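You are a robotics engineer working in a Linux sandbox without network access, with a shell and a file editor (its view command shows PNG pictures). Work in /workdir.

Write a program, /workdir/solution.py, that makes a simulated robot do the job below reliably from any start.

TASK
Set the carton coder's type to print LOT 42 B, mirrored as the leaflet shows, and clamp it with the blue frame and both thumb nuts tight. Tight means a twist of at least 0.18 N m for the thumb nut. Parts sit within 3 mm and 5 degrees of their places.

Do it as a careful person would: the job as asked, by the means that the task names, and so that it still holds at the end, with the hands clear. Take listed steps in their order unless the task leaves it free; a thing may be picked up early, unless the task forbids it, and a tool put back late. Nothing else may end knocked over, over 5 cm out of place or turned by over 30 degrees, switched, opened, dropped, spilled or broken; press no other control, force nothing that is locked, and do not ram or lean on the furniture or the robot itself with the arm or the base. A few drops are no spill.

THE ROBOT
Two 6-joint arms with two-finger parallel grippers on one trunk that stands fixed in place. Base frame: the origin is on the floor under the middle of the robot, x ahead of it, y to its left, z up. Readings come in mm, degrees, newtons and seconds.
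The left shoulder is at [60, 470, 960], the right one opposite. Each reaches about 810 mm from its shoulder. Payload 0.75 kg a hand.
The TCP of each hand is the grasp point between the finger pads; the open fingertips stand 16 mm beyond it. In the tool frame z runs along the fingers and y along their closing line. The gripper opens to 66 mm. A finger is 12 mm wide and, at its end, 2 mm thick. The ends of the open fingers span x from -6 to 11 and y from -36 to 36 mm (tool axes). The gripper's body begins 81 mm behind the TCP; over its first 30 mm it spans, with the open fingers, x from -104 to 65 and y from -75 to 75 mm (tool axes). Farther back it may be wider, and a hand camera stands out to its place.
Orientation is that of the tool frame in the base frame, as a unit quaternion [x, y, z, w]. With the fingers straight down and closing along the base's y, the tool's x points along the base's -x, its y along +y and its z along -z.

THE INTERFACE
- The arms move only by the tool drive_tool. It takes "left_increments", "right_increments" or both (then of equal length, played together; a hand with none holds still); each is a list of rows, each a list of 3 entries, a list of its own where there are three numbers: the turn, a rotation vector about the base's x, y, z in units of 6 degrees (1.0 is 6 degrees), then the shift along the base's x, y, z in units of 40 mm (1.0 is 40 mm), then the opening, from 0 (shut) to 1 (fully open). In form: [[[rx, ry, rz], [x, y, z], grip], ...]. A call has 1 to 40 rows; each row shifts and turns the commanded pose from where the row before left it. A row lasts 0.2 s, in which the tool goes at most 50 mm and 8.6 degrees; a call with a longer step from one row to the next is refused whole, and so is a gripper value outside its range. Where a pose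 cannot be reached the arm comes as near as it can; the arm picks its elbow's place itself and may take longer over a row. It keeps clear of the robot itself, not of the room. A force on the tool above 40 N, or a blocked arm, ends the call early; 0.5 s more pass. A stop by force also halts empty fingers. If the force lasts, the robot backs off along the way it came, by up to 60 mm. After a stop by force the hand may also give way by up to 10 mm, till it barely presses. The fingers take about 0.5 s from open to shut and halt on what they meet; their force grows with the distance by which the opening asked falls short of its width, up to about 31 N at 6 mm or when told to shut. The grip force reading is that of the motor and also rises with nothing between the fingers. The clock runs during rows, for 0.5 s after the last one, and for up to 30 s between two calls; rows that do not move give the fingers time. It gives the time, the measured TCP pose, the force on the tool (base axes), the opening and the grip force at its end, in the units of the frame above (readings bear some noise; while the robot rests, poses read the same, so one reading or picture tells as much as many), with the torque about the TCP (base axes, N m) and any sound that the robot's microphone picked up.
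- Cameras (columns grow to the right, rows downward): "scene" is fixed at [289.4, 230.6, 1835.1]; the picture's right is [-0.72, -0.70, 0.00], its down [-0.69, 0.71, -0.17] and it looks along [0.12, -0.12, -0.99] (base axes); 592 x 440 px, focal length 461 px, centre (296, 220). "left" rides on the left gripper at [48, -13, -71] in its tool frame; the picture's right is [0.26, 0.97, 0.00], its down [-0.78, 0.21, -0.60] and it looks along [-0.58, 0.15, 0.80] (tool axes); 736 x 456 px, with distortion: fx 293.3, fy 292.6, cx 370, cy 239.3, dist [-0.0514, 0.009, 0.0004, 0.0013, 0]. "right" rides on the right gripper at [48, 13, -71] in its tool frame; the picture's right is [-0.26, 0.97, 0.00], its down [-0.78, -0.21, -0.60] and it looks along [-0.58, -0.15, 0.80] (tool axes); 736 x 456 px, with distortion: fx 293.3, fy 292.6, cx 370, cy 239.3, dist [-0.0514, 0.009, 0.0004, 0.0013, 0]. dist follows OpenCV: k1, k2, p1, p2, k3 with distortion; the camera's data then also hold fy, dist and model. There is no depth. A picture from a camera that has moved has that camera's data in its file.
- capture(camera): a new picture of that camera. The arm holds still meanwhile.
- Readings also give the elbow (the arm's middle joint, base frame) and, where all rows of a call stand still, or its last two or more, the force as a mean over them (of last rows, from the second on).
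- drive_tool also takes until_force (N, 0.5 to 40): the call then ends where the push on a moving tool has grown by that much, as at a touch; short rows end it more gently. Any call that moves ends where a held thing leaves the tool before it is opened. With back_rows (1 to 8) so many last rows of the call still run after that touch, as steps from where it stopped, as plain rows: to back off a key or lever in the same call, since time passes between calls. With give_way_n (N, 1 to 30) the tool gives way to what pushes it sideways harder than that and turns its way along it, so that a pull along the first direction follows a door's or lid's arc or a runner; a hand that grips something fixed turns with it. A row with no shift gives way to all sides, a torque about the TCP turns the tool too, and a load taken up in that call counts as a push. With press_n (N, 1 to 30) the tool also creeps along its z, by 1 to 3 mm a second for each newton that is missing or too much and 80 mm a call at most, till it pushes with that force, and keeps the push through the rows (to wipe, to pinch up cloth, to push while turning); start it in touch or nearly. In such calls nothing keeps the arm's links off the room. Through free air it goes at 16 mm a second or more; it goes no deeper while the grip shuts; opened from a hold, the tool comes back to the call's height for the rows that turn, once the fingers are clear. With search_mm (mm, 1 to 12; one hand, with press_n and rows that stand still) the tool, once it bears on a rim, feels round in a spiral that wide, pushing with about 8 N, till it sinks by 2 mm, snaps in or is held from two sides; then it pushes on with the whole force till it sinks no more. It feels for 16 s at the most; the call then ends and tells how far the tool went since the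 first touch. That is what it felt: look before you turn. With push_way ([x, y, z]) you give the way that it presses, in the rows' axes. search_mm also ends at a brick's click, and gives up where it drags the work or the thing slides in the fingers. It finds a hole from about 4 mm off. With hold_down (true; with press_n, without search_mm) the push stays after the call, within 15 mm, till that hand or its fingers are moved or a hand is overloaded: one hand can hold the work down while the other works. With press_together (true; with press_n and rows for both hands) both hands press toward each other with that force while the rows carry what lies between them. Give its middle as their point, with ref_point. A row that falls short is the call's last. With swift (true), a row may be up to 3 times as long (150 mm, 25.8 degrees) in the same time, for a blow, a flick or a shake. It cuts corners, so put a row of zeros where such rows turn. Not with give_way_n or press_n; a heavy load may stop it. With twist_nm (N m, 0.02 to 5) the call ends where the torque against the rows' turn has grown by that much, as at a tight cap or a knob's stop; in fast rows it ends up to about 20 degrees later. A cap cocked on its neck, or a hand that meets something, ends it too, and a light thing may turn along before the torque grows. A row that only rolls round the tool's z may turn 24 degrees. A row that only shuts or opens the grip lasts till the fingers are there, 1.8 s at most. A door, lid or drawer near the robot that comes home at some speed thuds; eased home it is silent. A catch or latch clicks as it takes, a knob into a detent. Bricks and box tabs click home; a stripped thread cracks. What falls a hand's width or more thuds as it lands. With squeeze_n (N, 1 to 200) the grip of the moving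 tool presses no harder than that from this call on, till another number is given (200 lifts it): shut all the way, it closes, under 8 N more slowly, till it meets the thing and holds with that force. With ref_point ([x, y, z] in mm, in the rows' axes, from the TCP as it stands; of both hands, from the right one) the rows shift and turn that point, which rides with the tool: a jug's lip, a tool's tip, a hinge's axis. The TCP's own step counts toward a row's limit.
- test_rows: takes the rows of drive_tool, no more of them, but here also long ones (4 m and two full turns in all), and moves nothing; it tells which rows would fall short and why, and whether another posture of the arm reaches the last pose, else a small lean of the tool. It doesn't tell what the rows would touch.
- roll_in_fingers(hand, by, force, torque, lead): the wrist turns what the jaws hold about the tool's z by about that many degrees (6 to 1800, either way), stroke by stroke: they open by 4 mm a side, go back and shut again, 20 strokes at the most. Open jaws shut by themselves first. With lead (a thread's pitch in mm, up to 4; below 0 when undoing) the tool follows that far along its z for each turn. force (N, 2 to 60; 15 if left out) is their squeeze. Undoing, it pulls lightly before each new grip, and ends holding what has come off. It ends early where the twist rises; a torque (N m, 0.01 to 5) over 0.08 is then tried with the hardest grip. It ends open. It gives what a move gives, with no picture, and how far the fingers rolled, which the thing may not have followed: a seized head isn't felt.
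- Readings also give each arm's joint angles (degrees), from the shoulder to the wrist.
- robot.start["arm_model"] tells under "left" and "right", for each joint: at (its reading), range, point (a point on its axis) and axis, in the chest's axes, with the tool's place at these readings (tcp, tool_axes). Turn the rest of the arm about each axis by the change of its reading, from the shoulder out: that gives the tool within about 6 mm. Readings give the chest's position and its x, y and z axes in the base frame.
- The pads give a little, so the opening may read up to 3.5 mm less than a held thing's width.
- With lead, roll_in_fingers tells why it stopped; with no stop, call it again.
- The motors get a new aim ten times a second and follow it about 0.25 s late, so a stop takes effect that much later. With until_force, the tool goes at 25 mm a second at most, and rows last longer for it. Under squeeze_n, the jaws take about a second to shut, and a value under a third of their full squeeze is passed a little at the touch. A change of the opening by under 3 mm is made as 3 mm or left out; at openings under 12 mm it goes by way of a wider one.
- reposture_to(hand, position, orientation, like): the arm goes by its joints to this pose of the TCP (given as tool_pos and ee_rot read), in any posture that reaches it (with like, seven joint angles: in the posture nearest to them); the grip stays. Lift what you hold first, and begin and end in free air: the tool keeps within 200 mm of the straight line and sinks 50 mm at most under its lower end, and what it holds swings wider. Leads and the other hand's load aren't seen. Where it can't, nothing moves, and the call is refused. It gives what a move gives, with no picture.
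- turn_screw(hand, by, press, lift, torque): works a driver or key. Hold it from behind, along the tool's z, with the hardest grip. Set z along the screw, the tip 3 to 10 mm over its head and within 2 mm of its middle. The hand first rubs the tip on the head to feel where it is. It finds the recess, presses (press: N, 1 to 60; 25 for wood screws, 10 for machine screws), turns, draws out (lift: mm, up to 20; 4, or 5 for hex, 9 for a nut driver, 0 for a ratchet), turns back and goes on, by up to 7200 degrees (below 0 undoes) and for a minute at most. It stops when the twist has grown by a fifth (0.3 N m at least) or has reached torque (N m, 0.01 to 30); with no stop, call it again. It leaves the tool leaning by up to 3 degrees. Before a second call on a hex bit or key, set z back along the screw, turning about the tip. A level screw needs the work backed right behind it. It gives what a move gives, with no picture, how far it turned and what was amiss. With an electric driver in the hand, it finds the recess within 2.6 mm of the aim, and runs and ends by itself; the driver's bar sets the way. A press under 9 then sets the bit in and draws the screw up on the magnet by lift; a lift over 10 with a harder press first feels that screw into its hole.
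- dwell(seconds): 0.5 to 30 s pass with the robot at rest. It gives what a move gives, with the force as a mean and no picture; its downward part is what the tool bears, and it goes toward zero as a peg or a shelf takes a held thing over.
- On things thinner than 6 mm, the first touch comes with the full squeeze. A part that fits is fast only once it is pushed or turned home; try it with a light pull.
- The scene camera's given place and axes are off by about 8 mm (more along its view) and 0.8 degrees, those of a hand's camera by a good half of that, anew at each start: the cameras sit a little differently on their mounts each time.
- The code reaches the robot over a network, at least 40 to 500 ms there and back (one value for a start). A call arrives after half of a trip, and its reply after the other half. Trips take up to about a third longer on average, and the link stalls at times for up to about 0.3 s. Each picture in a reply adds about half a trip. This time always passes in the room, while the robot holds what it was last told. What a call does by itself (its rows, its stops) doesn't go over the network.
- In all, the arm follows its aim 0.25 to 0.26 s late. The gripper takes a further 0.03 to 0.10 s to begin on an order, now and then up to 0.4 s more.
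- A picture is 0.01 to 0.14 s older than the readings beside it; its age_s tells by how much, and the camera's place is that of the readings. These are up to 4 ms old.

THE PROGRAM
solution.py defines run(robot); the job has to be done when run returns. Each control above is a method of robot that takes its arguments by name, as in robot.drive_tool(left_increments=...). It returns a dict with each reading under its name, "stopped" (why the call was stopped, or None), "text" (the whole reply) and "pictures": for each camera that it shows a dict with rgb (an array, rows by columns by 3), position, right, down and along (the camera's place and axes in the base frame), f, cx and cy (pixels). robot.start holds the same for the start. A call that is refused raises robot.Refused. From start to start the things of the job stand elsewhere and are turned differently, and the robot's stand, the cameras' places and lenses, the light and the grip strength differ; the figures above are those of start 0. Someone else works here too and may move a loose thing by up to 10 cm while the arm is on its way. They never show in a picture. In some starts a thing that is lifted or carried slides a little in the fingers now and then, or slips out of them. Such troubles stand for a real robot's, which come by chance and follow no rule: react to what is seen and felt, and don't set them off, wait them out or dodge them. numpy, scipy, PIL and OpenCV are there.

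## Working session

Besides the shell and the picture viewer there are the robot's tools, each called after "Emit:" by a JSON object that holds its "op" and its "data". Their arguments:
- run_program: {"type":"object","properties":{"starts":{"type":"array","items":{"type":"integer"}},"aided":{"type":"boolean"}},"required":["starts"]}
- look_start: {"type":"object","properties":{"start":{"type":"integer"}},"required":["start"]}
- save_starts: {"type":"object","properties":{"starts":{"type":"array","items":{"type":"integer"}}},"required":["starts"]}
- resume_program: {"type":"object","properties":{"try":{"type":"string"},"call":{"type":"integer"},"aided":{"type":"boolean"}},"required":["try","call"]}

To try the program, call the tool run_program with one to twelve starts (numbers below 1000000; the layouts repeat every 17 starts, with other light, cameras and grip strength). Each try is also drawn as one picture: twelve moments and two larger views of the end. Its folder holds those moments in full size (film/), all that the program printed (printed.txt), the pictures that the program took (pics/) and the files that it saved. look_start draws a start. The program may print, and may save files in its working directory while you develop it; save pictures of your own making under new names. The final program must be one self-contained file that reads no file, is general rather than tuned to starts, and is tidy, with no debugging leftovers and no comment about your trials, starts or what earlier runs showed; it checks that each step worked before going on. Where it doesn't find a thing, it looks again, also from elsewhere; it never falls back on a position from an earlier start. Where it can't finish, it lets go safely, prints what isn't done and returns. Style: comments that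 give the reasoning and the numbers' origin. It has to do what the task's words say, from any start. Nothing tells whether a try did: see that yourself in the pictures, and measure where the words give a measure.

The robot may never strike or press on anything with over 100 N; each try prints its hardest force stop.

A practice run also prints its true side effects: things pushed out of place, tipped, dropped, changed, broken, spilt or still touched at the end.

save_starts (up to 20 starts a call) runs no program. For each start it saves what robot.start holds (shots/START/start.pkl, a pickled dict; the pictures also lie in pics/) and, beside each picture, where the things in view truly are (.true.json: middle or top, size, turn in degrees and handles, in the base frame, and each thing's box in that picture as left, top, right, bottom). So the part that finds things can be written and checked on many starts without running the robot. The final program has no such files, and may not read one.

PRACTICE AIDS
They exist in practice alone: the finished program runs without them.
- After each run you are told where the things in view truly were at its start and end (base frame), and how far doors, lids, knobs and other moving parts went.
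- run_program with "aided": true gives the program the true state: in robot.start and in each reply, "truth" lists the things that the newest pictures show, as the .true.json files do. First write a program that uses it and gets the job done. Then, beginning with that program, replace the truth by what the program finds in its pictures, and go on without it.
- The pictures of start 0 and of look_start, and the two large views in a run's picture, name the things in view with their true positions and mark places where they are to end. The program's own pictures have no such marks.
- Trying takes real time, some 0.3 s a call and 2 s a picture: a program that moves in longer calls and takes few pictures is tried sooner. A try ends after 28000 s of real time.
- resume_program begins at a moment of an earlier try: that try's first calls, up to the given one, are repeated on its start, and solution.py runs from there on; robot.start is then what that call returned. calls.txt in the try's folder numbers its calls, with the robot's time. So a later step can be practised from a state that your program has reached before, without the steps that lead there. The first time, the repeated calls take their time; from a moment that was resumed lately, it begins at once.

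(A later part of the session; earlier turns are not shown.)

```bash
cd /workdir && cat src/f_hand.py src/c_parts.py | head -c 29500
```

```text
# ---------------------------------------------------------------- picking and carrying

HOVER = 32.0         # height of a last look: the fingertips just clear a standing block
PLAY = 13.0          # the jaws open by this much more than the part is wide
EMPTY = 8.0          # jaws that shut farther hold nothing: the narrowest part is 12 mm
SIGHT = 28.0         # the camera sees the pads at this angle to the fingers
REGRIP = 2.0         # what putting a part down and taking it anew costs, in units of strain
HANDY = 430.0        # this far from its shoulder a hand can point down and lean every way


def awkwardness(tools):
    """The cost of a leaning hand, and of a flat view, which measures a part badly."""
    slant, sight = 180 - lean(tools), 180 - lean(tools @ pose(ry=-SIGHT))
    return (slant / 55) ** 2 + ((sight - 45).clip(0) / 35) ** 2


class Handler(Bench):
    """Picks parts up and carries them, putting them down on the way where one grip won't do."""

    def __init__(self, robot):
        super().__init__(robot)
        self.failures = []           # tool poses at which something went wrong
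        self.focus = None            # the part being worked on

    def grip_costs(self, part, poses):
        """How awkward each grip is with the part at each pose: an array (poses, arms, grips)."""
        kind, others = part.kind, self.obstacles(without=[part])
        costs = np.full((len(poses), len(self.workers), len(kind.grips)), np.inf, np.float32)
        for g, grip in enumerate(kind.grips):
            tools = poses @ grip
            possible = (lean(tools) > 119) & (abs(tools[:, 2, 1]) < 0.49)     # from above, jaws level
            if not possible.any():
                continue
            tools = tools[possible]
            # The frame is so thin that the fingertips are meant to touch what it lies on.
            gaps = clearance(raised(tools, 4 * (kind is FRAME)), kind.widths[g] + PLAY, others)
            cost = np.where(gaps > 0, 2 * (1 - gaps.clip(0, 6) / 6) ** 2, np.inf)
            cost += awkwardness(tools) + kind.risks[g]
            for failure in self.failures:        # whatever the cause was, another grip may avoid it
                apart = tools - failure
                cost += 1.5 * ((norm(apart[:, :2, 3], axis=1) < 20) & (norm(apart[:, :3, :3], axis=(1, 2)) < 0.5))
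            for a, arm in enumerate(self.workers):
                costs[possible, a, g] = cost + strain(arm, tools) + strain(arm, raised(tools, HOVER))
        return costs

    def resting_places(self, part):
        """Poses in which the part could be put down on bare table, in front of the pen's row."""
        rests = part.kind.rests[:1] if lean(part.pose) < 30 else part.kind.rests
        rows = range(-180, 91, 15 if part.kind is FRAME else 45)     # few strips are wide enough for it
        local = np.array([pose(x, y, rz=yaw) @ rest for x in range(-360, 181, 45) for y in rows
                          for rest in rests for yaw in range(0, 360, 30)])
        corners = np.r_[part.kind.corners, [part.kind.middle]] @ np.swapaxes(local[:, :3, :3], 1, 2) + local[:, None, :3, 3]
        others = self.obstacles(without=[part])[1:]          # all but the table
        room = np.minimum(sample(self.room, (corners[..., :2] - WORK_AREA[0]) / 2),
                          distance(apply(self.holder, corners), others))
        return self.holder @ local[room.min(1) > 16]

    def brink(self, places):
        """A toll of up to 2 on places from which a part might roll off the bench."""
        edge = ((inv(self.holder) @ places)[:, :2, 3] - WORK_AREA[0]).min(1)
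        return 2 * (1 - edge / 120).clip(0) ** 2

    def plan(self, part, final):
        """The cheapest way to get the part into one of the final grips (costs by arm and grip).

        Returns the arm (None if there is no way), its grip, and the tool pose to put the
        part down at (None if that grip is a final one).
        """
        poses = part.kind.alike(part.pose)
        takings = self.grip_costs(part, poses)
        taking = takings.min(0)
        for a, arm in enumerate(self.workers):
            if arm.held:
                taking[:] = np.inf
                taking[a, arm.grip_index] = 0
        direct = np.where(upright(part.pose), final, np.inf)     # else it is stood up and read first
        indirect = np.full(final.shape, np.inf)
        if (taking + direct).min() > REGRIP:
            places = self.resting_places(part)
            there = self.grip_costs(part, places)
            finishing = np.where(upright(places)[:, None, None], final, np.inf)
            # A part that is let go leaning by up to 22 degrees falls onto its rest by itself.
            family, tilt = np.divmod(np.arange(len(part.kind.grips)), len(TILTS))
            steps = np.arange(-3, 4)[:, None]
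            nearby = family * len(TILTS) + (tilt + steps).clip(0, len(TILTS) - 1)
            leaning = there[..., nearby] + np.float32(0.15 * steps ** 2)
            for _ in range(3):
                rest = (there + np.minimum(finishing, indirect)).min((1, 2), initial=np.inf)
                detours = leaning.min(2) + REGRIP + (rest + self.brink(places))[:, None, None]
                indirect = detours.min(0, initial=np.inf)
        onward = np.minimum(direct, indirect)
        total = taking + onward
        a, g = np.unravel_index(total.argmin(), total.shape)
        note("plan", part.kind.name, self.workers[a].side, g // len(TILTS), TILTS[g % len(TILTS)], taking[a, g], onward[a, g], final.min())
        if np.isinf(total[a, g]):
            return None, None, None
        part.pose = poses[takings[:, a, g].argmin()]
        if onward[a, g] == direct[a, g]:
            return self.workers[a], g, None
        place = detours[:, a, g].argmin()
        return self.workers[a], g, places[place] @ part.kind.grips[nearby[leaning[place, a, :, g].argmin(), g]]

    def fetch(self, part, final):
        """Get the part into one of the final grips.  Returns the arm that holds it."""
        self.focus = part
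        for _ in range(6):
            arm, grip, stopover = self.plan(part, final)
            if arm is None:
                self.free_hands()
                if np.isinf(self.grip_costs(part, part.kind.alike(part.pose)).min()):
                    self.draw_nearer(part)
                self.survey()        # there may be more room by now
                break
            if not arm.held:
                self.pick(arm, part, grip)
            if stopover is None:
                return arm
            doubtful = part.kind is NUT or not upright(part.pose)        # a nut topples and rolls
            self.put_down(arm, stopover)
            if doubtful and not arm.held:
                self.read_anew(part, arm.look())
        raise Trouble(f"the {part.kind.name} does not come into a grip that fits it")

    def draw_nearer(self, part):
        """Pinch a part that no square grip reaches in any way at all, and move it to a handy place."""
        others, own = self.obstacles(without=[part]), [obstacle(part.pose, part.kind.corners)]
        tools = np.array([grip_at((*part.middle[:2], lowest(part.kind, part.pose) + 5 + abs(tilt) / 7), azimuth, tilt)
                          for azimuth in range(0, 360, 10) for tilt in TILTS[abs(TILTS) <= 60]])
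        openings = np.arange(36, 67, 6)      # the narrowest that fits is the most nearly square
        fits = [np.where((clearance(tools, opening, own) > 3) & (clearance(tools, opening, others) > 0),
                         opening / 10, np.inf) for opening in openings]
        costs = np.array([fits + strain(arm, tools) + awkwardness(tools) for arm in self.workers])
        spots = self.resting_places(part)[:, :3, 3]
        if np.isinf(costs.min()) or not len(spots):
            raise Trouble(f"no hand gets at the {part.kind.name}")
        a, o, t = np.unravel_index(costs.argmin(), costs.shape)
        arm, tool = self.workers[a], tools[t]
        ends = np.array([shifted(tool, (spot - part.middle) * (1, 1, 0)) for spot in spots])
        costs = (strain(arm, ends) + abs(norm((spots - SHOULDER[arm.side])[:, :2], axis=1) - HANDY) / 50
                 + norm(spots - part.middle, axis=1) / 200 - clearance(ends, FULL_OPENING, others[1:]).clip(None, 20) / 4)
        note("draw nearer", part.kind.name, arm.side, openings[o], 180 - lean(tool), ends[costs.argmin(), :3, 3])
        arm.grip = openings[o] / FULL_OPENING
        self.travel(arm, raised(tool, HOVER + 10))
        arm.settle(raised(tool, 24), 2.5)
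        arm.line(tool, 0.2, free=False)
        for opening in range(openings[o] - 3, -1, -3):       # slowly, as the jaws will turn it
            arm.set_opening(opening)
        arm.held, arm.hold = part, inv(arm.tool) @ part.pose
        arm.line(raised(arm.tool, HOVER), 0.3)
        self.put_down(arm, ends[costs.argmin()], look=False)

    def read_anew(self, part, picture):
        """See how a part has come to rest, and that it is the one it was taken for."""
        others = self.fitted + [other for other in self.parts if other is not part]
        alike = list(BLOCKS.values()) if part.kind.stuff == "brass" else [part.kind]
        seen, _ = self.examine(alike, np.r_[part.middle[:2], self.table], [picture], others)
        if seen and seen.kind is not part.kind and not upright(seen.pose):
            seen, _ = self.examine([part.kind], np.r_[seen.middle[:2], self.table], [picture], others)
        if not seen or seen.kind is not part.kind or seen.score < 0.6:
            self.survey()
            raise Trouble(f"the {part.kind.name} is not where it was put")
        part.pose = seen.pose

    def measure(self, part, picture, slack=8):
        """Update a part's pose from a near picture, which shows its place better than its lean."""
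        _, pixel = likeness(part.kind, part.pose, picture, slack)
        guess = shifted(part.pose, picture.on_level(pixel, part.middle[2])[0] - part.middle)
        found = max((fit(part.edges, m, [picture], (2, 2, 1, 1, 1, 3), (8, 4, 2)) for m in (guess, part.pose)),
                    key=lambda f: f.count)
        note("PIC", "measure", picture, part.middle, 40 + 50 * (part.kind is FRAME), [(part.kind.edges, found.pose)])
        note("measure", part.kind.name, found.share, found.count, six(inv(part.pose) @ found.pose))
        if found.share < 0.58 or found.count < 25:
            raise Trouble(f"the {part.kind.name} is not where it was")
        part.pose = found.pose
        rest = part.kind.settled(part.pose, self.table)
        if lean(inv(rest) @ part.pose) < 4.5:
            part.pose = shifted(rest, part.middle - apply(rest, part.kind.middle))

    def pick(self, arm, part, index):
        grip, width = part.kind.grips[index], part.kind.widths[index]
        arm.grip = 1.0
        self.travel(arm, raised(part.pose @ grip, HOVER + 10))
        self.measure(part, arm.look())
        target = part.pose @ grip
        arm.grip = (width + PLAY) / FULL_OPENING
        arm.line(raised(target, 18))
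        arm.settle(raised(target, 18), 2.5)
        arm.line(target, 0.2, free=part.kind is not FRAME)
        note("at grip", arm.miss(target))
        if part.kind is not FRAME:
            arm.settle(target, 1.6)
        arm.shut_on(part.kind.name, width)
        note("shut", arm.miss(target), arm.opening, width)
        # The jaws centre and square the part; along the pads it stays where it was.
        x, _, z, _, pitch, _ = six(pose(*-PAD) @ inv(arm.tool) @ target @ pose(*PAD))
        arm.held, arm.hold = part, pose(*PAD) @ pose(x, 0, z, ry=pitch) @ pose(*-PAD) @ inv(grip)
        arm.grip_index = index
        arm.line(raised(arm.tool, HOVER), 0.3)
        self.check_hold(arm, arm.look())

    @staticmethod
    def check_hold(arm, picture):
        """Measure how the part sits in the fingers, as it may have slid.

        A shift across the camera's line of sight shows plainly.  Depth and pitch do not,
        so they change only if that makes the fit clearly better.
        """
        def best_fit(depth, pitch):
            return max((fit(moved(arm.held.edges, local), pads, [picture], (1.5, 0.5, depth, 0.2, pitch, 0.2),
                            (10, 5, 3, 2), pads @ pose(slide)) for slide in (0, -4, 4)), key=lambda f: f.share)

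        kind, pads = arm.held.kind, arm.tool @ pose(*PAD, ry=-SIGHT)
        local = inv(pads) @ arm.tool @ arm.hold
        found, free = best_fit(0.2, 0.2), best_fit(1, 2)
        note("hold", kind.name, found.share, six(inv(pads) @ found.pose)[[0, 2, 4]], free.share, six(inv(pads) @ free.pose)[[0, 2, 4]])
        if free.share > found.share + 0.12:
            found = free
        note("PIC", "hold", picture, pads[:3, 3], 30, [(kind.edges, found.pose @ local), (kind.edges, pads @ local)])
        if arm.opening < EMPTY or found.share < 0.45:
            raise Trouble(f"the {kind.name} is not in the fingers as it was gripped")
        arm.hold = inv(arm.tool) @ found.pose @ local

    @staticmethod
    def let_go(arm, rest):
        """Open and lift the hand; `rest` is the pose in which the part is expected to stay."""
        arm.relax()
        arm.held.pose, arm.held = rest, None
        arm.set_opening(arm.opening + PLAY)
        arm.line(raised(arm.tool, HOVER), 0.3)

    def put_down(self, arm, tool, look=True):
        part = arm.held
        self.travel(arm, raised(tool, 36))
        if look:
            self.check_hold(arm, arm.look())
        tool = raised(tool, self.table - lowest(part.kind, tool @ arm.hold))
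        arm.line(raised(tool, -4), 0.2, free=False)
        note("put down", arm.miss(tool))
        if look and arm.miss(tool)[2] > 6:        # something is there after all: strike the place off
            cell = (apply(inv(self.holder) @ tool, PAD)[:2] - WORK_AREA[0]) / 2
            cv2.circle(self.room, tuple(map(int, cell)), 25, 0, -1)
            arm.line(raised(arm.tool, HOVER), 0.3)
        else:
            self.let_go(arm, part.kind.settled(arm.tool @ arm.hold, self.table))

    def put_aside(self, arm):
        """Put the held part down on the nearest free place."""
        tools = raised(self.resting_places(arm.held), 4) @ inv(arm.hold)      # the fingertips may touch first
        gaps = clearance(tools, arm.opening + PLAY, self.obstacles(without=[arm.held]))
        costs = (strain(arm, tools) + awkwardness(tools) + self.brink(tools) - gaps.clip(None, 8) / 4
                 + norm((tools - arm.tool) / (2, 2, 2, 200), axis=(1, 2)))
        if not np.isfinite(costs).any():
            raise Trouble(f"there is no room to put the {arm.held.kind.name} down")
        self.put_down(arm, tools[costs.argmin()], look=False)

    def free_hands(self):
        for arm in self.workers:
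            if arm.held and arm.opening > EMPTY:
                self.put_aside(arm)
            elif arm.held:
                self.let_go(arm, arm.tool @ arm.hold)
            elif arm.tool[2, 3] < self.table + 100:
                arm.relax()
                arm.set_opening(arm.opening + (PLAY if arm.grip == 0 else 0))
                arm.line(raised(arm.tool, HOVER), 0.3)

    def withdraw(self):
        """End with both hands empty and well clear of the bench."""
        try:
            self.free_hands()
            for arm in self.workers:
                self.park(arm)
        except Trouble as trouble:
            print(f"The hands are not clear: {trouble}")
# ---------------------------------------------------------------- the holder and the parts
# Holder frame: origin on the table under the pocket's middle, x toward the handle, z up.

RIM, FLOOR, POCKET_END = 22.2, 14.4, 43.1        # top of the holder; its pocket
STUD_X, STUD_TOP = 70.3, 40.0
FRAME_THICKNESS = 6.0
THREAD_START, THREAD_END = 34.4, 28.4            # a nut's foot before and after its six turns
FOOT, SHOULDER_Z, FACE_Z = 8.0, 25.0, 26.7       # a block's flange, body and raised type
BEVEL = 0.8                                      # round the top of its body


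def holder_edges(eye):
    """In red light the blue nest is dark, and the table and the aluminium on it are bright."""
    return [reverse(with_walls(loop(rectangle(101.85, 39.95, 4), "red", 5), eye, 4)),
            loop(rectangle(83, 21.07, RIM), "red", 4)]


def pocket_edges(eye):
    """The holder's edges and, for close views that miss its ends, the pocket's dark bevel."""
    return holder_edges(eye) + [reverse(loop(rectangle(44.1, 13.4, RIM), "red", 3))]


def ring(x, half_x, half_y):
    return circle(1, 0, count=14)[:, :2] * (half_x, half_y) + (x, 0)


# Each block's length and the outline of its type, mirrored as it is seen from above:
# anticlockwise, holes clockwise.  In these axes a block stands as the leaflet shows it.
TYPE = {
    "LOT": (36.4, [[(-16.5, 7), (-16.5, 4.7), (-12.8, 4.7), (-12.8, -7), (-10.4, -7),
                    (-10.4, 4.7), (-6.7, 4.7), (-6.7, 7)],
                   ring(0.35, 6.1, 7.3), ring(0.35, 3.55, 5.1)[::-1],
                   [(7.6, -7), (16.3, -7), (16.3, 7), (14, 7), (14, -4.8), (7.6, -4.8)]]),
    "4": (16.0, [[(-3.9, 7.1), (-3.9, -2.1), (-6.2, -2.1), (-6.2, -4.2), (-3.9, -4.2),
                  (-3.9, -7.1), (-1.1, -7.1), (-1.1, -4.2), (6.2, -4.2), (6.2, -2), (-0.4, 7.1)],
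                 [(-1.2, 4.6), (3.6, -2.1), (-1.1, -2.1)]]),
    "2": (14.6, [[(-5.8, -7.1), (5.8, -7.1), (5.8, -5.2), (3.5, -2.4), (-1.8, 1.5), (-2.5, 3.5),
                  (-1.2, 4.9), (1, 4.9), (2.3, 3.1), (5.5, 3.4), (4.3, 5.9), (1.5, 7.1), (-2, 7.1),
                  (-4.8, 5.8), (-5.7, 3.2), (-4.7, 0.3), (2.6, -4.9), (-5.8, -4.9)]]),
    "B": (17.6, [[(6.2, 7.1), (-1.5, 7.1), (-4, 6.3), (-5.3, 4.6), (-5.3, 2.4), (-3.5, 0.5),
                  (-5.5, -1), (-6.2, -3.2), (-5.3, -5.6), (-2.5, -7.1), (6.2, -7.1)],
                 [(3.4, 1.4), (-1, 1.4), (-2.3, 2.3), (-2.3, 3.9), (-1, 4.9), (3.4, 4.9)],
                 [(3.4, -4.9), (-1.5, -4.9), (-3.2, -3.7), (-3.2, -2.1), (-1.5, -0.9), (3.4, -0.9)]]),
    "7": (13.2, [[(5.1, 7), (-5.1, 7), (-5.1, 4.8), (-1.3, -1.5), (-0.2, -7.1), (3.1, -7.1),
                  (1.5, -1.3), (-2.4, 4.8), (5.1, 4.8)]]),
    "1": (12.0, [[(-3.4, -7), (3.4, -7), (3.4, -4.9), (0.9, -4.9), (0.9, 4.8), (3.3, 2.4), (3.4, 4.8),
                  (0.9, 7.1), (-1.2, 7.1), (-1.2, -4.9), (-3.4, -4.9)]]),
    "A": (18.8, [[(-6.4, -7), (-3.6, -7), (-2.3, -3.4), (2.3, -3.4), (3.6, -7), (6.4, -7), (1.7, 7.2),
                  (-1.7, 7.2)], [(-1.8, -1), (0, 5.2), (1.8, -1)]]),
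}
ROW = ("LOT", "4", "2", "B")         # the leaflet's order, from the handle end on

DOWN = pose(ry=180)
PAD = np.array([3.0, 0.0, 13.0])     # tool point midway across the pads, 3 mm from their tips

CELL = 0.7                           # about the size of a pixel on the bench in a close view
TILTS = np.arange(-150, 151, 7.5)


def grip_at(point, azimuth, tilt):
    """Tool pose that pinches at a point.  The jaws close level, across the azimuth.

    At a positive tilt the fingers point along the azimuth and the camera is on top.
    """
    return pose(*point, rz=azimuth + 180) @ DOWN @ pose(ry=tilt) @ pose(*-PAD)


def upright(poses):
    """Only a part that stands shows for sure which one it is, and which way round."""
    return lean(poses) < 40


def lowest(kind, m):
    return apply(m, kind.corners)[:, 2].min()


class Kind:
    """What one sort of part looks like, how it can rest and where it can be gripped.

    Each sort names its colour channel (`stuff`), the radius that a close view has to take
    in (`size`) and how far its middle may lie from that of its patch of colour (`slack`).
    """

    def __init__(self, name, solids, rests, azimuths, retreats=(0, 5), shifts=(0,)):
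        self.name, self.solids = name, solids
        self.corners = np.vstack(solids)
        self.middle = (self.corners.min(0) + self.corners.max(0)) / 2
        self.rests = self.stances = [self.set_down(rest) for rest in rests]
        # Shallow grips suit a narrow place and off-centre ones a far one, but both are less safe.
        self.grips, self.widths, self.risks = map(np.array, zip(*(
            (pose(shift) @ grip @ pose(z=-retreat), width, 1.5 * (retreat > 0) + abs(shift) / 25)
            for shift in shifts for retreat in retreats for azimuth in azimuths
            for grip, width in (self.grip(azimuth, tilt) for tilt in TILTS))))

    def set_down(self, m):
        """The pose moved so that the part rests on z = 0 with its middle over the origin."""
        return shifted(m, -np.r_[apply(m, self.middle)[:2], lowest(self, m)])

    def settled(self, m, table):
        """The rest that the part falls into when it is let go at pose m."""
        rest = max(self.rests, key=lambda r: r[2, :3] @ m[2, :3])
        level = self.set_down(m @ turn_onto(rest[2, :3], m[2, :3]))
        return shifted(level, (*apply(m, self.middle)[:2], table))

    def alike(self, m):
        """The poses that cannot be told from pose m."""
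        return m[None]

    def oddity(self, m, ground):
        """By how much pose m has to match a picture better than others do, to be believed."""
        return 0.1 * (lean(m) > 150)         # it seldom stands on its head

    def shape(self, eye):
        """Those of its edges that are the same whichever way round it lies."""
        return self.edges(eye)

    def marks(self, eye):
        """Those of its edges that still show when it is in its place."""
        return self.edges(eye)

    def gaps(self, eye):
        """Sets of outlines within which the part does not show its own colour."""
        return []


class Block(Kind):
    stuff, size, slack = "brass", 18, 14

    def __init__(self, name):
        self.length, strokes = TYPE[name]
        half = self.length / 2
        self.strokes = [np.c_[np.array(s, float), np.full(len(s), FACE_Z)] for s in strokes]
        self.face = edges_between(np.vstack(self.strokes),
                                  np.vstack([np.roll(s, -1, 0) for s in self.strokes]), "yellow", 1.3)
        size = np.int32(np.array([9, half]) / CELL)
        self.stamp = cv2.GaussianBlur(cv2.fillPoly(         # the top as a picture: brass 1, ink 0
            np.ones(2 * size + 1, np.float32),
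            [np.int32((s[:, :2] / CELL + size[::-1]) * 16) for s in self.strokes], 0, shift=4), (0, 0), 0.7)
        # On a flank, the 3 mm of flange prop the foot up by 10 degrees.
        rests = [pose(), pose(ry=90), pose(ry=-90), pose(rx=100), pose(rx=-100), pose(rx=180)]
        body = np.r_[box(-half, half, -9, 9, FOOT, SHOULDER_Z - BEVEL),
                     rectangle(half - BEVEL, 9 - BEVEL, SHOULDER_Z)]
        super().__init__(name, [box(-half, half, -12, 12, 0, FOOT), body], rests, (0, 90, 180, 270))

    def grip(self, azimuth, tilt):
        """Leaning fingers reach past the middle, but never toward the end that meets the row.

        On the flanks they keep off the flange, unless they come from its side.
        """
        ahead = 3.5 * np.sin(np.radians(2 * np.clip(tilt, -90, 90)))
        x, y, _ = apply(pose(rz=azimuth), (ahead, 0, 0))
        if azimuth % 180:
            return grip_at((x, y, 17.5 if abs(tilt) < 60 else 16), azimuth, tilt), self.length
        if abs(tilt) > 90:
            return grip_at((0, 0, 5), azimuth, tilt), 24
        return grip_at((min(x, 0) - 1, y, 17.5 if abs(tilt) < 75 else 18.5), azimuth, tilt), 18

    def gaps(self, eye):
        return [self.strokes] if eye[2] > FACE_Z else []

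    def edges(self, eye):
        return self.shape(eye) + (self.marks(eye) if unit(eye - (0, 0, FACE_Z))[2] > 0.3 else [])

    def shape(self, eye):
        return outline(self.solids, eye, "yellow", 1.5)

    def marks(self, eye):
        return [reverse(self.face)]


class Nut(Kind):
    stuff, size, slack = "dark", 18, 10
    width = 25.6

    def __init__(self):
        head = np.r_[circle(12.55, 14), circle(12.55, 24)]      # midway up the knurls
        stem = np.r_[circle(7, 0), circle(7, 14)]
        # On its side it rests on the rims of head and stem, which slope by 22.5 degrees,
        # or on the knurls alone.
        super().__init__("nut", [head, stem], [pose(ry=a) for a in (0, 67.5, 90, 180, -90, -67.5)], [0])
        # It may also come to lean on an edge.
        self.stances = [self.set_down(pose(ry=a)) for a in (0, 67.5, 90, 120, 150, 180)]

    def grip(self, azimuth, tilt):
        return grip_at((0, 0, 18), azimuth, tilt), self.width

    def alike(self, m):
        """It has no front.  The first of the poses leans about its y axis, as the rests do."""
        return np.array([m @ pose(rz=heading(-m[2, :3]) + spin) for spin in range(0, 360, 15)])

    def settled(self, m, table):
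        spun = self.alike(m)[0]
        return super().settled(spun, table) @ inv(spun) @ m

    def edges(self, eye):
        found = [edges._replace(rough=0.8) for edges in outline(self.solids, eye, "black", 1.5)]
        for end, way in (24, 1), (0, -1):
            if 0.4 < way * unit(eye - (0, 0, end))[2] < 0.95:        # end on, the bore isn't dark
                found.append(loop(circle(3.1, end, count=12)[::way], "black", 1.5))
        return found

    def oddity(self, m, ground):
        """From above, one on its head looks like an upright one that is sunk by 14 mm."""
        return np.interp(lowest(self, m) - ground, (-15, -3, 3, 8), (0.3, 0, 0, 0.04))


class Frame(Kind):
    stuff, size, slack = "paint", 60, 25

    def __init__(self):
        self.openings = [rectangle(44.5, 10, FRAME_THICKNESS)] + [
            circle(3.85, FRAME_THICKNESS, x) for x in (-STUD_X, STUD_X)]
        super().__init__("frame", [box(-80.3, 80.3, -18, 18, 0, FRAME_THICKNESS)], [pose()], (0, 180),
                         retreats=(0, 1.2), shifts=(0, -25, 25))

    def grip(self, azimuth, tilt):
        """The fingertips' lower corner is level with the frame's underside."""
        t = np.radians(tilt)
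        return grip_at((0, 0, 3 * np.cos(t) + 5 * abs(np.sin(t))), azimuth, tilt), 36

    def gaps(self, eye):
        return [self.openings]

    def edges(self, eye):
        """The walls are in shade, so where one shows only its foot gives a sure edge."""
        outer = loop(rectangle(80.3, 17.95, FRAME_THICKNESS), "blue", 3)
        rims = [outer] + [reverse(loop(opening, "blue", 3)) for opening in self.openings]
        foot = with_walls(only(outer, faces_eye(outer, eye)), eye, FRAME_THICKNESS)
        return ([only(rim, ~faces_eye(rim, eye)) for rim in rims]
                + [reverse(foot)._replace(channel="red")])


BLOCKS = {name: Block(name) for name in TYPE}
NUT, FRAME = Nut(), Frame()
ORDER = [BLOCKS[name] for name in ROW] + [FRAME, NUT, NUT]


def likeness(kind, m, picture, slack):
    """How well the part's colour covers its shape (-1 to 1), and the pixel where it does best.

    The shape is drawn at pose m and slid over the picture by up to `slack` mm.
    """
    middle = apply(m, kind.middle)
    scale = picture.focal[0] / norm(middle - picture.camera[:3, 3])
    border, play = int(2 * scale) + 1, int(slack * scale)
    pixels = [picture.project(apply(m, solid)) for solid in kind.solids]
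    origin = np.floor(np.vstack(pixels).min(0)) - border
    size = np.ceil(np.vstack(pixels).max(0) + border - origin).astype(int) + 1
    shape = np.zeros(size[::-1], np.uint8)
    for corners in pixels:
        cv2.fillConvexPoly(shape, cv2.convexHull(np.int32((corners - origin) * 16)), 1, shift=4)
    around = cv2.dilate(shape, np.ones((2 * border + 1,) * 2, np.uint8))
    for loops in kind.gaps(apply(inv(m), picture.camera[:3, 3])):
        cv2.fillPoly(shape, [np.int32((picture.project(apply(m, c)) - origin) * 16) for c in loops],
                     0, shift=4)
    window = np.c_[np.eye(2), play - origin], tuple(map(int, size + 2 * play))
    seen = ((2 * cv2.warpAffine(picture.channel(kind.stuff), *window) - 1)
            * cv2.warpAffine(picture.clear, *window))
    scores = cv2.matchTemplate(seen, (2 * np.float32(shape) - 1) * around, cv2.TM_CCORR)
    _, best, _, where = cv2.minMaxLoc(scores)
    return best / around.sum(), picture.project(middle) + where - play


def meeting_point(pictures, pixels, near):
    """The point closest to the pixels' rays; `near` settles what they leave open."""
    a, b = 0.01 * np.eye(3), 0.01 * near
    for picture, pixel in zip(pictures, pixels):
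        d = picture.rays(pixel)
        across = np.eye(3) - d.T @ d
        a, b = a + across, b + across @ picture.camera[:3, 3]
    return np.linalg.solve(a, b)


class Part:
    """A part as last seen; the score (up to 1) tells how well it matched the pictures."""

    def __init__(self, kind, m, score):
        self.kind, self.pose, self.score = kind, m, score
        self.turns = 0.0             # of a nut: how far it has been turned on its stud

    @property
    def middle(self):
        return apply(self.pose, self.kind.middle)

    @property
    def edges(self):
        return self.kind.edges if upright(self.pose) else self.kind.shape

    def covers(self, point):
        reach = np.ptp(self.kind.corners, axis=0) / 2 + 2
        return (abs(apply(inv(self.pose), point) - self.kind.middle) < reach).all()


def guess_by_shape(kinds, spot, pictures):
    """Likely poses of a part at a spot on the table: each way of resting at its best headings."""
    guesses = []
    for kind in kinds:
        for rest in kind.stances:
            tries = []
            round_ = kind is NUT and abs(rest[2, 2]) > 0.9
            for yaw in [0] if round_ else range(0, 360, 4 if kind is FRAME else 12):
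        
```

```bash
cd /workdir && cat src/f_hand.py src/c_parts.py | tail -c +29400; cat dev/hook.py
```

```text
) > 0.9
            for yaw in [0] if round_ else range(0, 360, 4 if kind is FRAME else 12):
                m = pose(*spot, rz=yaw) @ rest
                scores, pixels = zip(*(likeness(kind, m, picture, kind.slack) for picture in pictures))
                middle = apply(m, kind.middle)
                tries.append(Part(kind, shifted(m, meeting_point(pictures, pixels, middle) - middle),
                                  np.mean(scores)))
            guesses += best_of(tries, 2)
    return best_of(guesses, 12 if NUT in kinds else 8)


def guess_by_type(blocks, spot, pictures):
    """Likely poses of a block that stands or leans: match its type in the flattened pictures."""
    centre = spot + (0, 0, FACE_Z + 4)       # between a block on the table and one on the board
    cells = np.dstack([*np.meshgrid(*2 * [np.arange(-50, 51) * CELL]), np.zeros((101, 101))])
    tries = {block: [] for block in blocks}
    for rx, ry in [(0, 0), (13, 0), (-13, 0), (0, 13), (0, -13)]:
        plane = pose(*centre, rx, ry)
        flats = [sample(p.channel("yellow"), p.project(apply(plane, cells))) for p in pictures]
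        for yaw in range(0, 360, 8):
            turned = [cv2.warpAffine(flat, cv2.getRotationMatrix2D((50, 50), yaw, 1), flat.shape) for flat in flats]
            for block in blocks:
                peaks = [cv2.minMaxLoc(cv2.matchTemplate(flat, block.stamp, cv2.TM_CCOEFF_NORMED)) for flat in turned]
                tries[block].append((np.mean([peak[1] for peak in peaks]), plane @ pose(rz=yaw), peaks))
    guesses = []
    for block in blocks:
        for score, m, peaks in sorted(tries[block], key=lambda t: -t[0])[:2]:
            places = (np.array([peak[3] for peak in peaks]) + np.array(block.stamp.shape[::-1]) // 2 - 50) * CELL
            pixels = [p.project(apply(m, (*place, 0))) for p, place in zip(pictures, places)]
            face = shifted(m, meeting_point(pictures, pixels, centre) - centre)
            guesses.append(Part(block, face @ pose(z=-FACE_Z), score))
    return best_of(guesses, 6)


def missing(kinds, parts):
    """Those of the kinds of which the bench has more than these parts."""
    return [kind for kind in kinds if sum(part.kind is kind for part in parts) < 1 + (kind is NUT)]


def best_of(parts, count):
    return sorted(parts, key=lambda part: -part.score)[:count]


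def agreement(kind, m, picture):
    """How well a picture shows a part at about this pose, by its edges, marks and colour.

    The right part scores about 0.8, a wrong one below 0.6.
    """
    found = fit(kind.edges, m, [picture], (0.5, 0.5, 0.5, 0.1, 0.1, 0.1), (3, 2))
    marks = fit(kind.marks, found.pose, [picture], [0.01] * 6, (2,)) if lean(m) < 40 else found
    return (found.share + marks.share + likeness(kind, found.pose, picture, 1)[0]) / 3


def recognise(kinds, spot, pictures, known):
    """Which of these kinds of part lies at a spot, and how; the known parts are not meant."""
    guesses = guess_by_shape(kinds, spot, pictures)
    if kinds[0].stuff == "brass":
        guesses += guess_by_type(kinds, spot, pictures)
    for part in guesses:
        for _ in range(2):      # twice, as a part that leans on something is 15 degrees off a rest
            part.pose = fit(part.kind.edges, part.pose, pictures, (3, 3, 3, 4, 4, 6), (4, 2)).pose
        part.score = np.mean([agreement(part.kind, part.pose, picture) for picture in pictures])
        part.score -= any(other.covers(part.middle) for other in known)
    return max(guesses, key=lambda part: part.score - part.kind.oddity(part.pose, spot[2]))
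"development only: logs every call, lets a log be replayed"
import pickle,time,numpy as np,sys
np.set_printoptions(suppress=True,precision=2,linewidth=200)
class Rec:
    def __init__(s,r):
        s.r=r;s.Refused=r.Refused;s.start=r.start;s.f=open('log.pkl','wb');s.n=0;s.t=0;s.truth={};s.put('start',{},r.start)
    def put(s,name,k,r):
        import cv2
        if isinstance(r,dict):
            r=dict(r);s.t=r.get('time',s.t);s.last=r
            for t in r.get('truth',[]): s.truth[t['name']+(str(t['centre']) if 'nut' in t['name'] else '')]=t
            r['pictures']={c:dict(p,rgb=cv2.imencode('.png',np.asarray(p['rgb']),[16,1])[1]) for c,p in r.get('pictures',{}).items()}
        pickle.dump((name,k,r),s.f);s.f.flush()
    def __getattr__(s,name):
        def call(**k):
            s.n+=1
            try: r=getattr(s.r,name)(**k)
            except s.r.Refused as e: s.put(name,k,str(e));raise
            s.put(name,k,r)
            ex=[l for l in r['text'].split('\n') if not l.startswith(('left_','right_','chest','time','left joints','right joints','stops so'))]
            if name!='capture' and (ex or r['stopped']) and 'torque grew' not in r['text']: s.note('REPLY',name,r['stopped'],ex)
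            return r
        return call
def wrap(run,G):
    def run2(robot):
        rec=robot if hasattr(type(robot),'replay') else Rec(robot);out=open('out.txt','w')
        def note(*a):
            if isinstance(a[0],str) and a[0]=='STATE': save(G,a[1],'state%d.pkl'%rec.n);a=a[:1]+a[2:]
            if isinstance(a[0],str) and a[0]=='PIC':
                import dbg,cv2,os
                if a[1]!='sight': pickle.dump((rec.n,a[1],{k:v for k,v in vars(a[2]).items() if k not in('arm','channels')},[(m.__self__.name,p) for m,p in a[5]],a[2].arm.tool,dict(rec.truth) if rec is not robot else 0),open('near.pkl','ab'))
                cv2.imwrite('v%04d%s.jpg'%(rec.n,a[1]),dbg.crop(a[2],a[3],a[4],400,a[5],'%d %s'%(rec.n,a[1]),.8));return
            if isinstance(a[0],str) and a[0]=='VIEWS':
                pickle.dump((rec.n,a[1],[{k:v for k,v in vars(p).items() if k not in('arm','channels')} for p in a[2]],*a[3:],dict(rec.truth) if rec is not robot else 0),open('views.pkl','ab'));return
            if isinstance(a[0],str) and a[0]=='TRU':
                arm,goal,hold=a[1:4];inv=np.linalg.inv
                Y=[t for t in rec.last.get('truth',[]) if 'nut' in t['name'] and np.linalg.norm(t['centre']-goal[:3,3])<50]
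                a=('TW',*a[4:],rec.last[arm.side+'_wrist_torque'][2],rec.last[arm.side+'_finger_force'],Y[0]['yaw'] if Y else 'nan',G['six'](inv(goal)@arm.tool@hold)[:3].round(1),arm.opening)
            print('[%d %.0fs]'%(rec.n,rec.t),*['%.2f'%x if isinstance(x,(float,np.floating)) else x for x in a],file=out,flush=True)
        G['note']=rec.note=note;G['REC']=rec
        try: return run(rec)
        except Exception:
            import traceback;e=sys.exc_info();note('CRASH',repr(e[1]),'\n',[(f.name,f.lineno) for f in traceback.extract_tb(e[2])][1:])
            if rec is robot: raise End('crash') from e[1]
    return run2
def load(d):
    import cv2
    f=open(d+'/log.pkl','rb')
    while 1:
        try: name,k,r=pickle.load(f)
        except EOFError: return
        if isinstance(r,dict):
            for p in r['pictures'].values(): p['rgb']=cv2.imdecode(p['rgb'],1)
        yield name,k,r
class End(BaseException): pass
class Replay:
    replay=True
    class Refused(Exception): pass
    def __init__(s,d,stop=1e9): s.L=load(d);s.last=s.start=next(s.L)[2];s.n=0;s.t=0;s.stop=stop
    def __getattr__(s,name):
        def call(**k):
            e=next(s.L,None);s.n+=1
            if e is None or e[0]!=name or s.n>s.stop: raise End((s.n,name))
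            if isinstance(e[2],str): raise s.Refused(e[2])
            s.t=e[2].get('time',s.t);s.last=e[2];return e[2]
        return call
def save(G,obj,f):
    names={id(v):k for k,v in G.items() if isinstance(v,type) and v.__module__ not in('builtins',) and k!='Rotation' or k in('NUT','FRAME','REC')}
    names.update({id(v):'B:'+k for k,v in G['BLOCKS'].items()})
    class P(pickle.Pickler):
        def persistent_id(s,o):
            if isinstance(o,G['Picture']): o.channels={}
            return names.get(id(o))
    P(open(f,'wb')).dump(obj)
def restore(G,run,n):
    import glob
    class U(pickle.Unpickler):
        def persistent_load(s,k): return G['BLOCKS'][k[2:]] if k.startswith('B:') else G.get(k)
    return U(open(sorted(glob.glob(f'/workdir/runs/*{run}'))[-1]+f'/state{n}.pkl','rb')).load()
```

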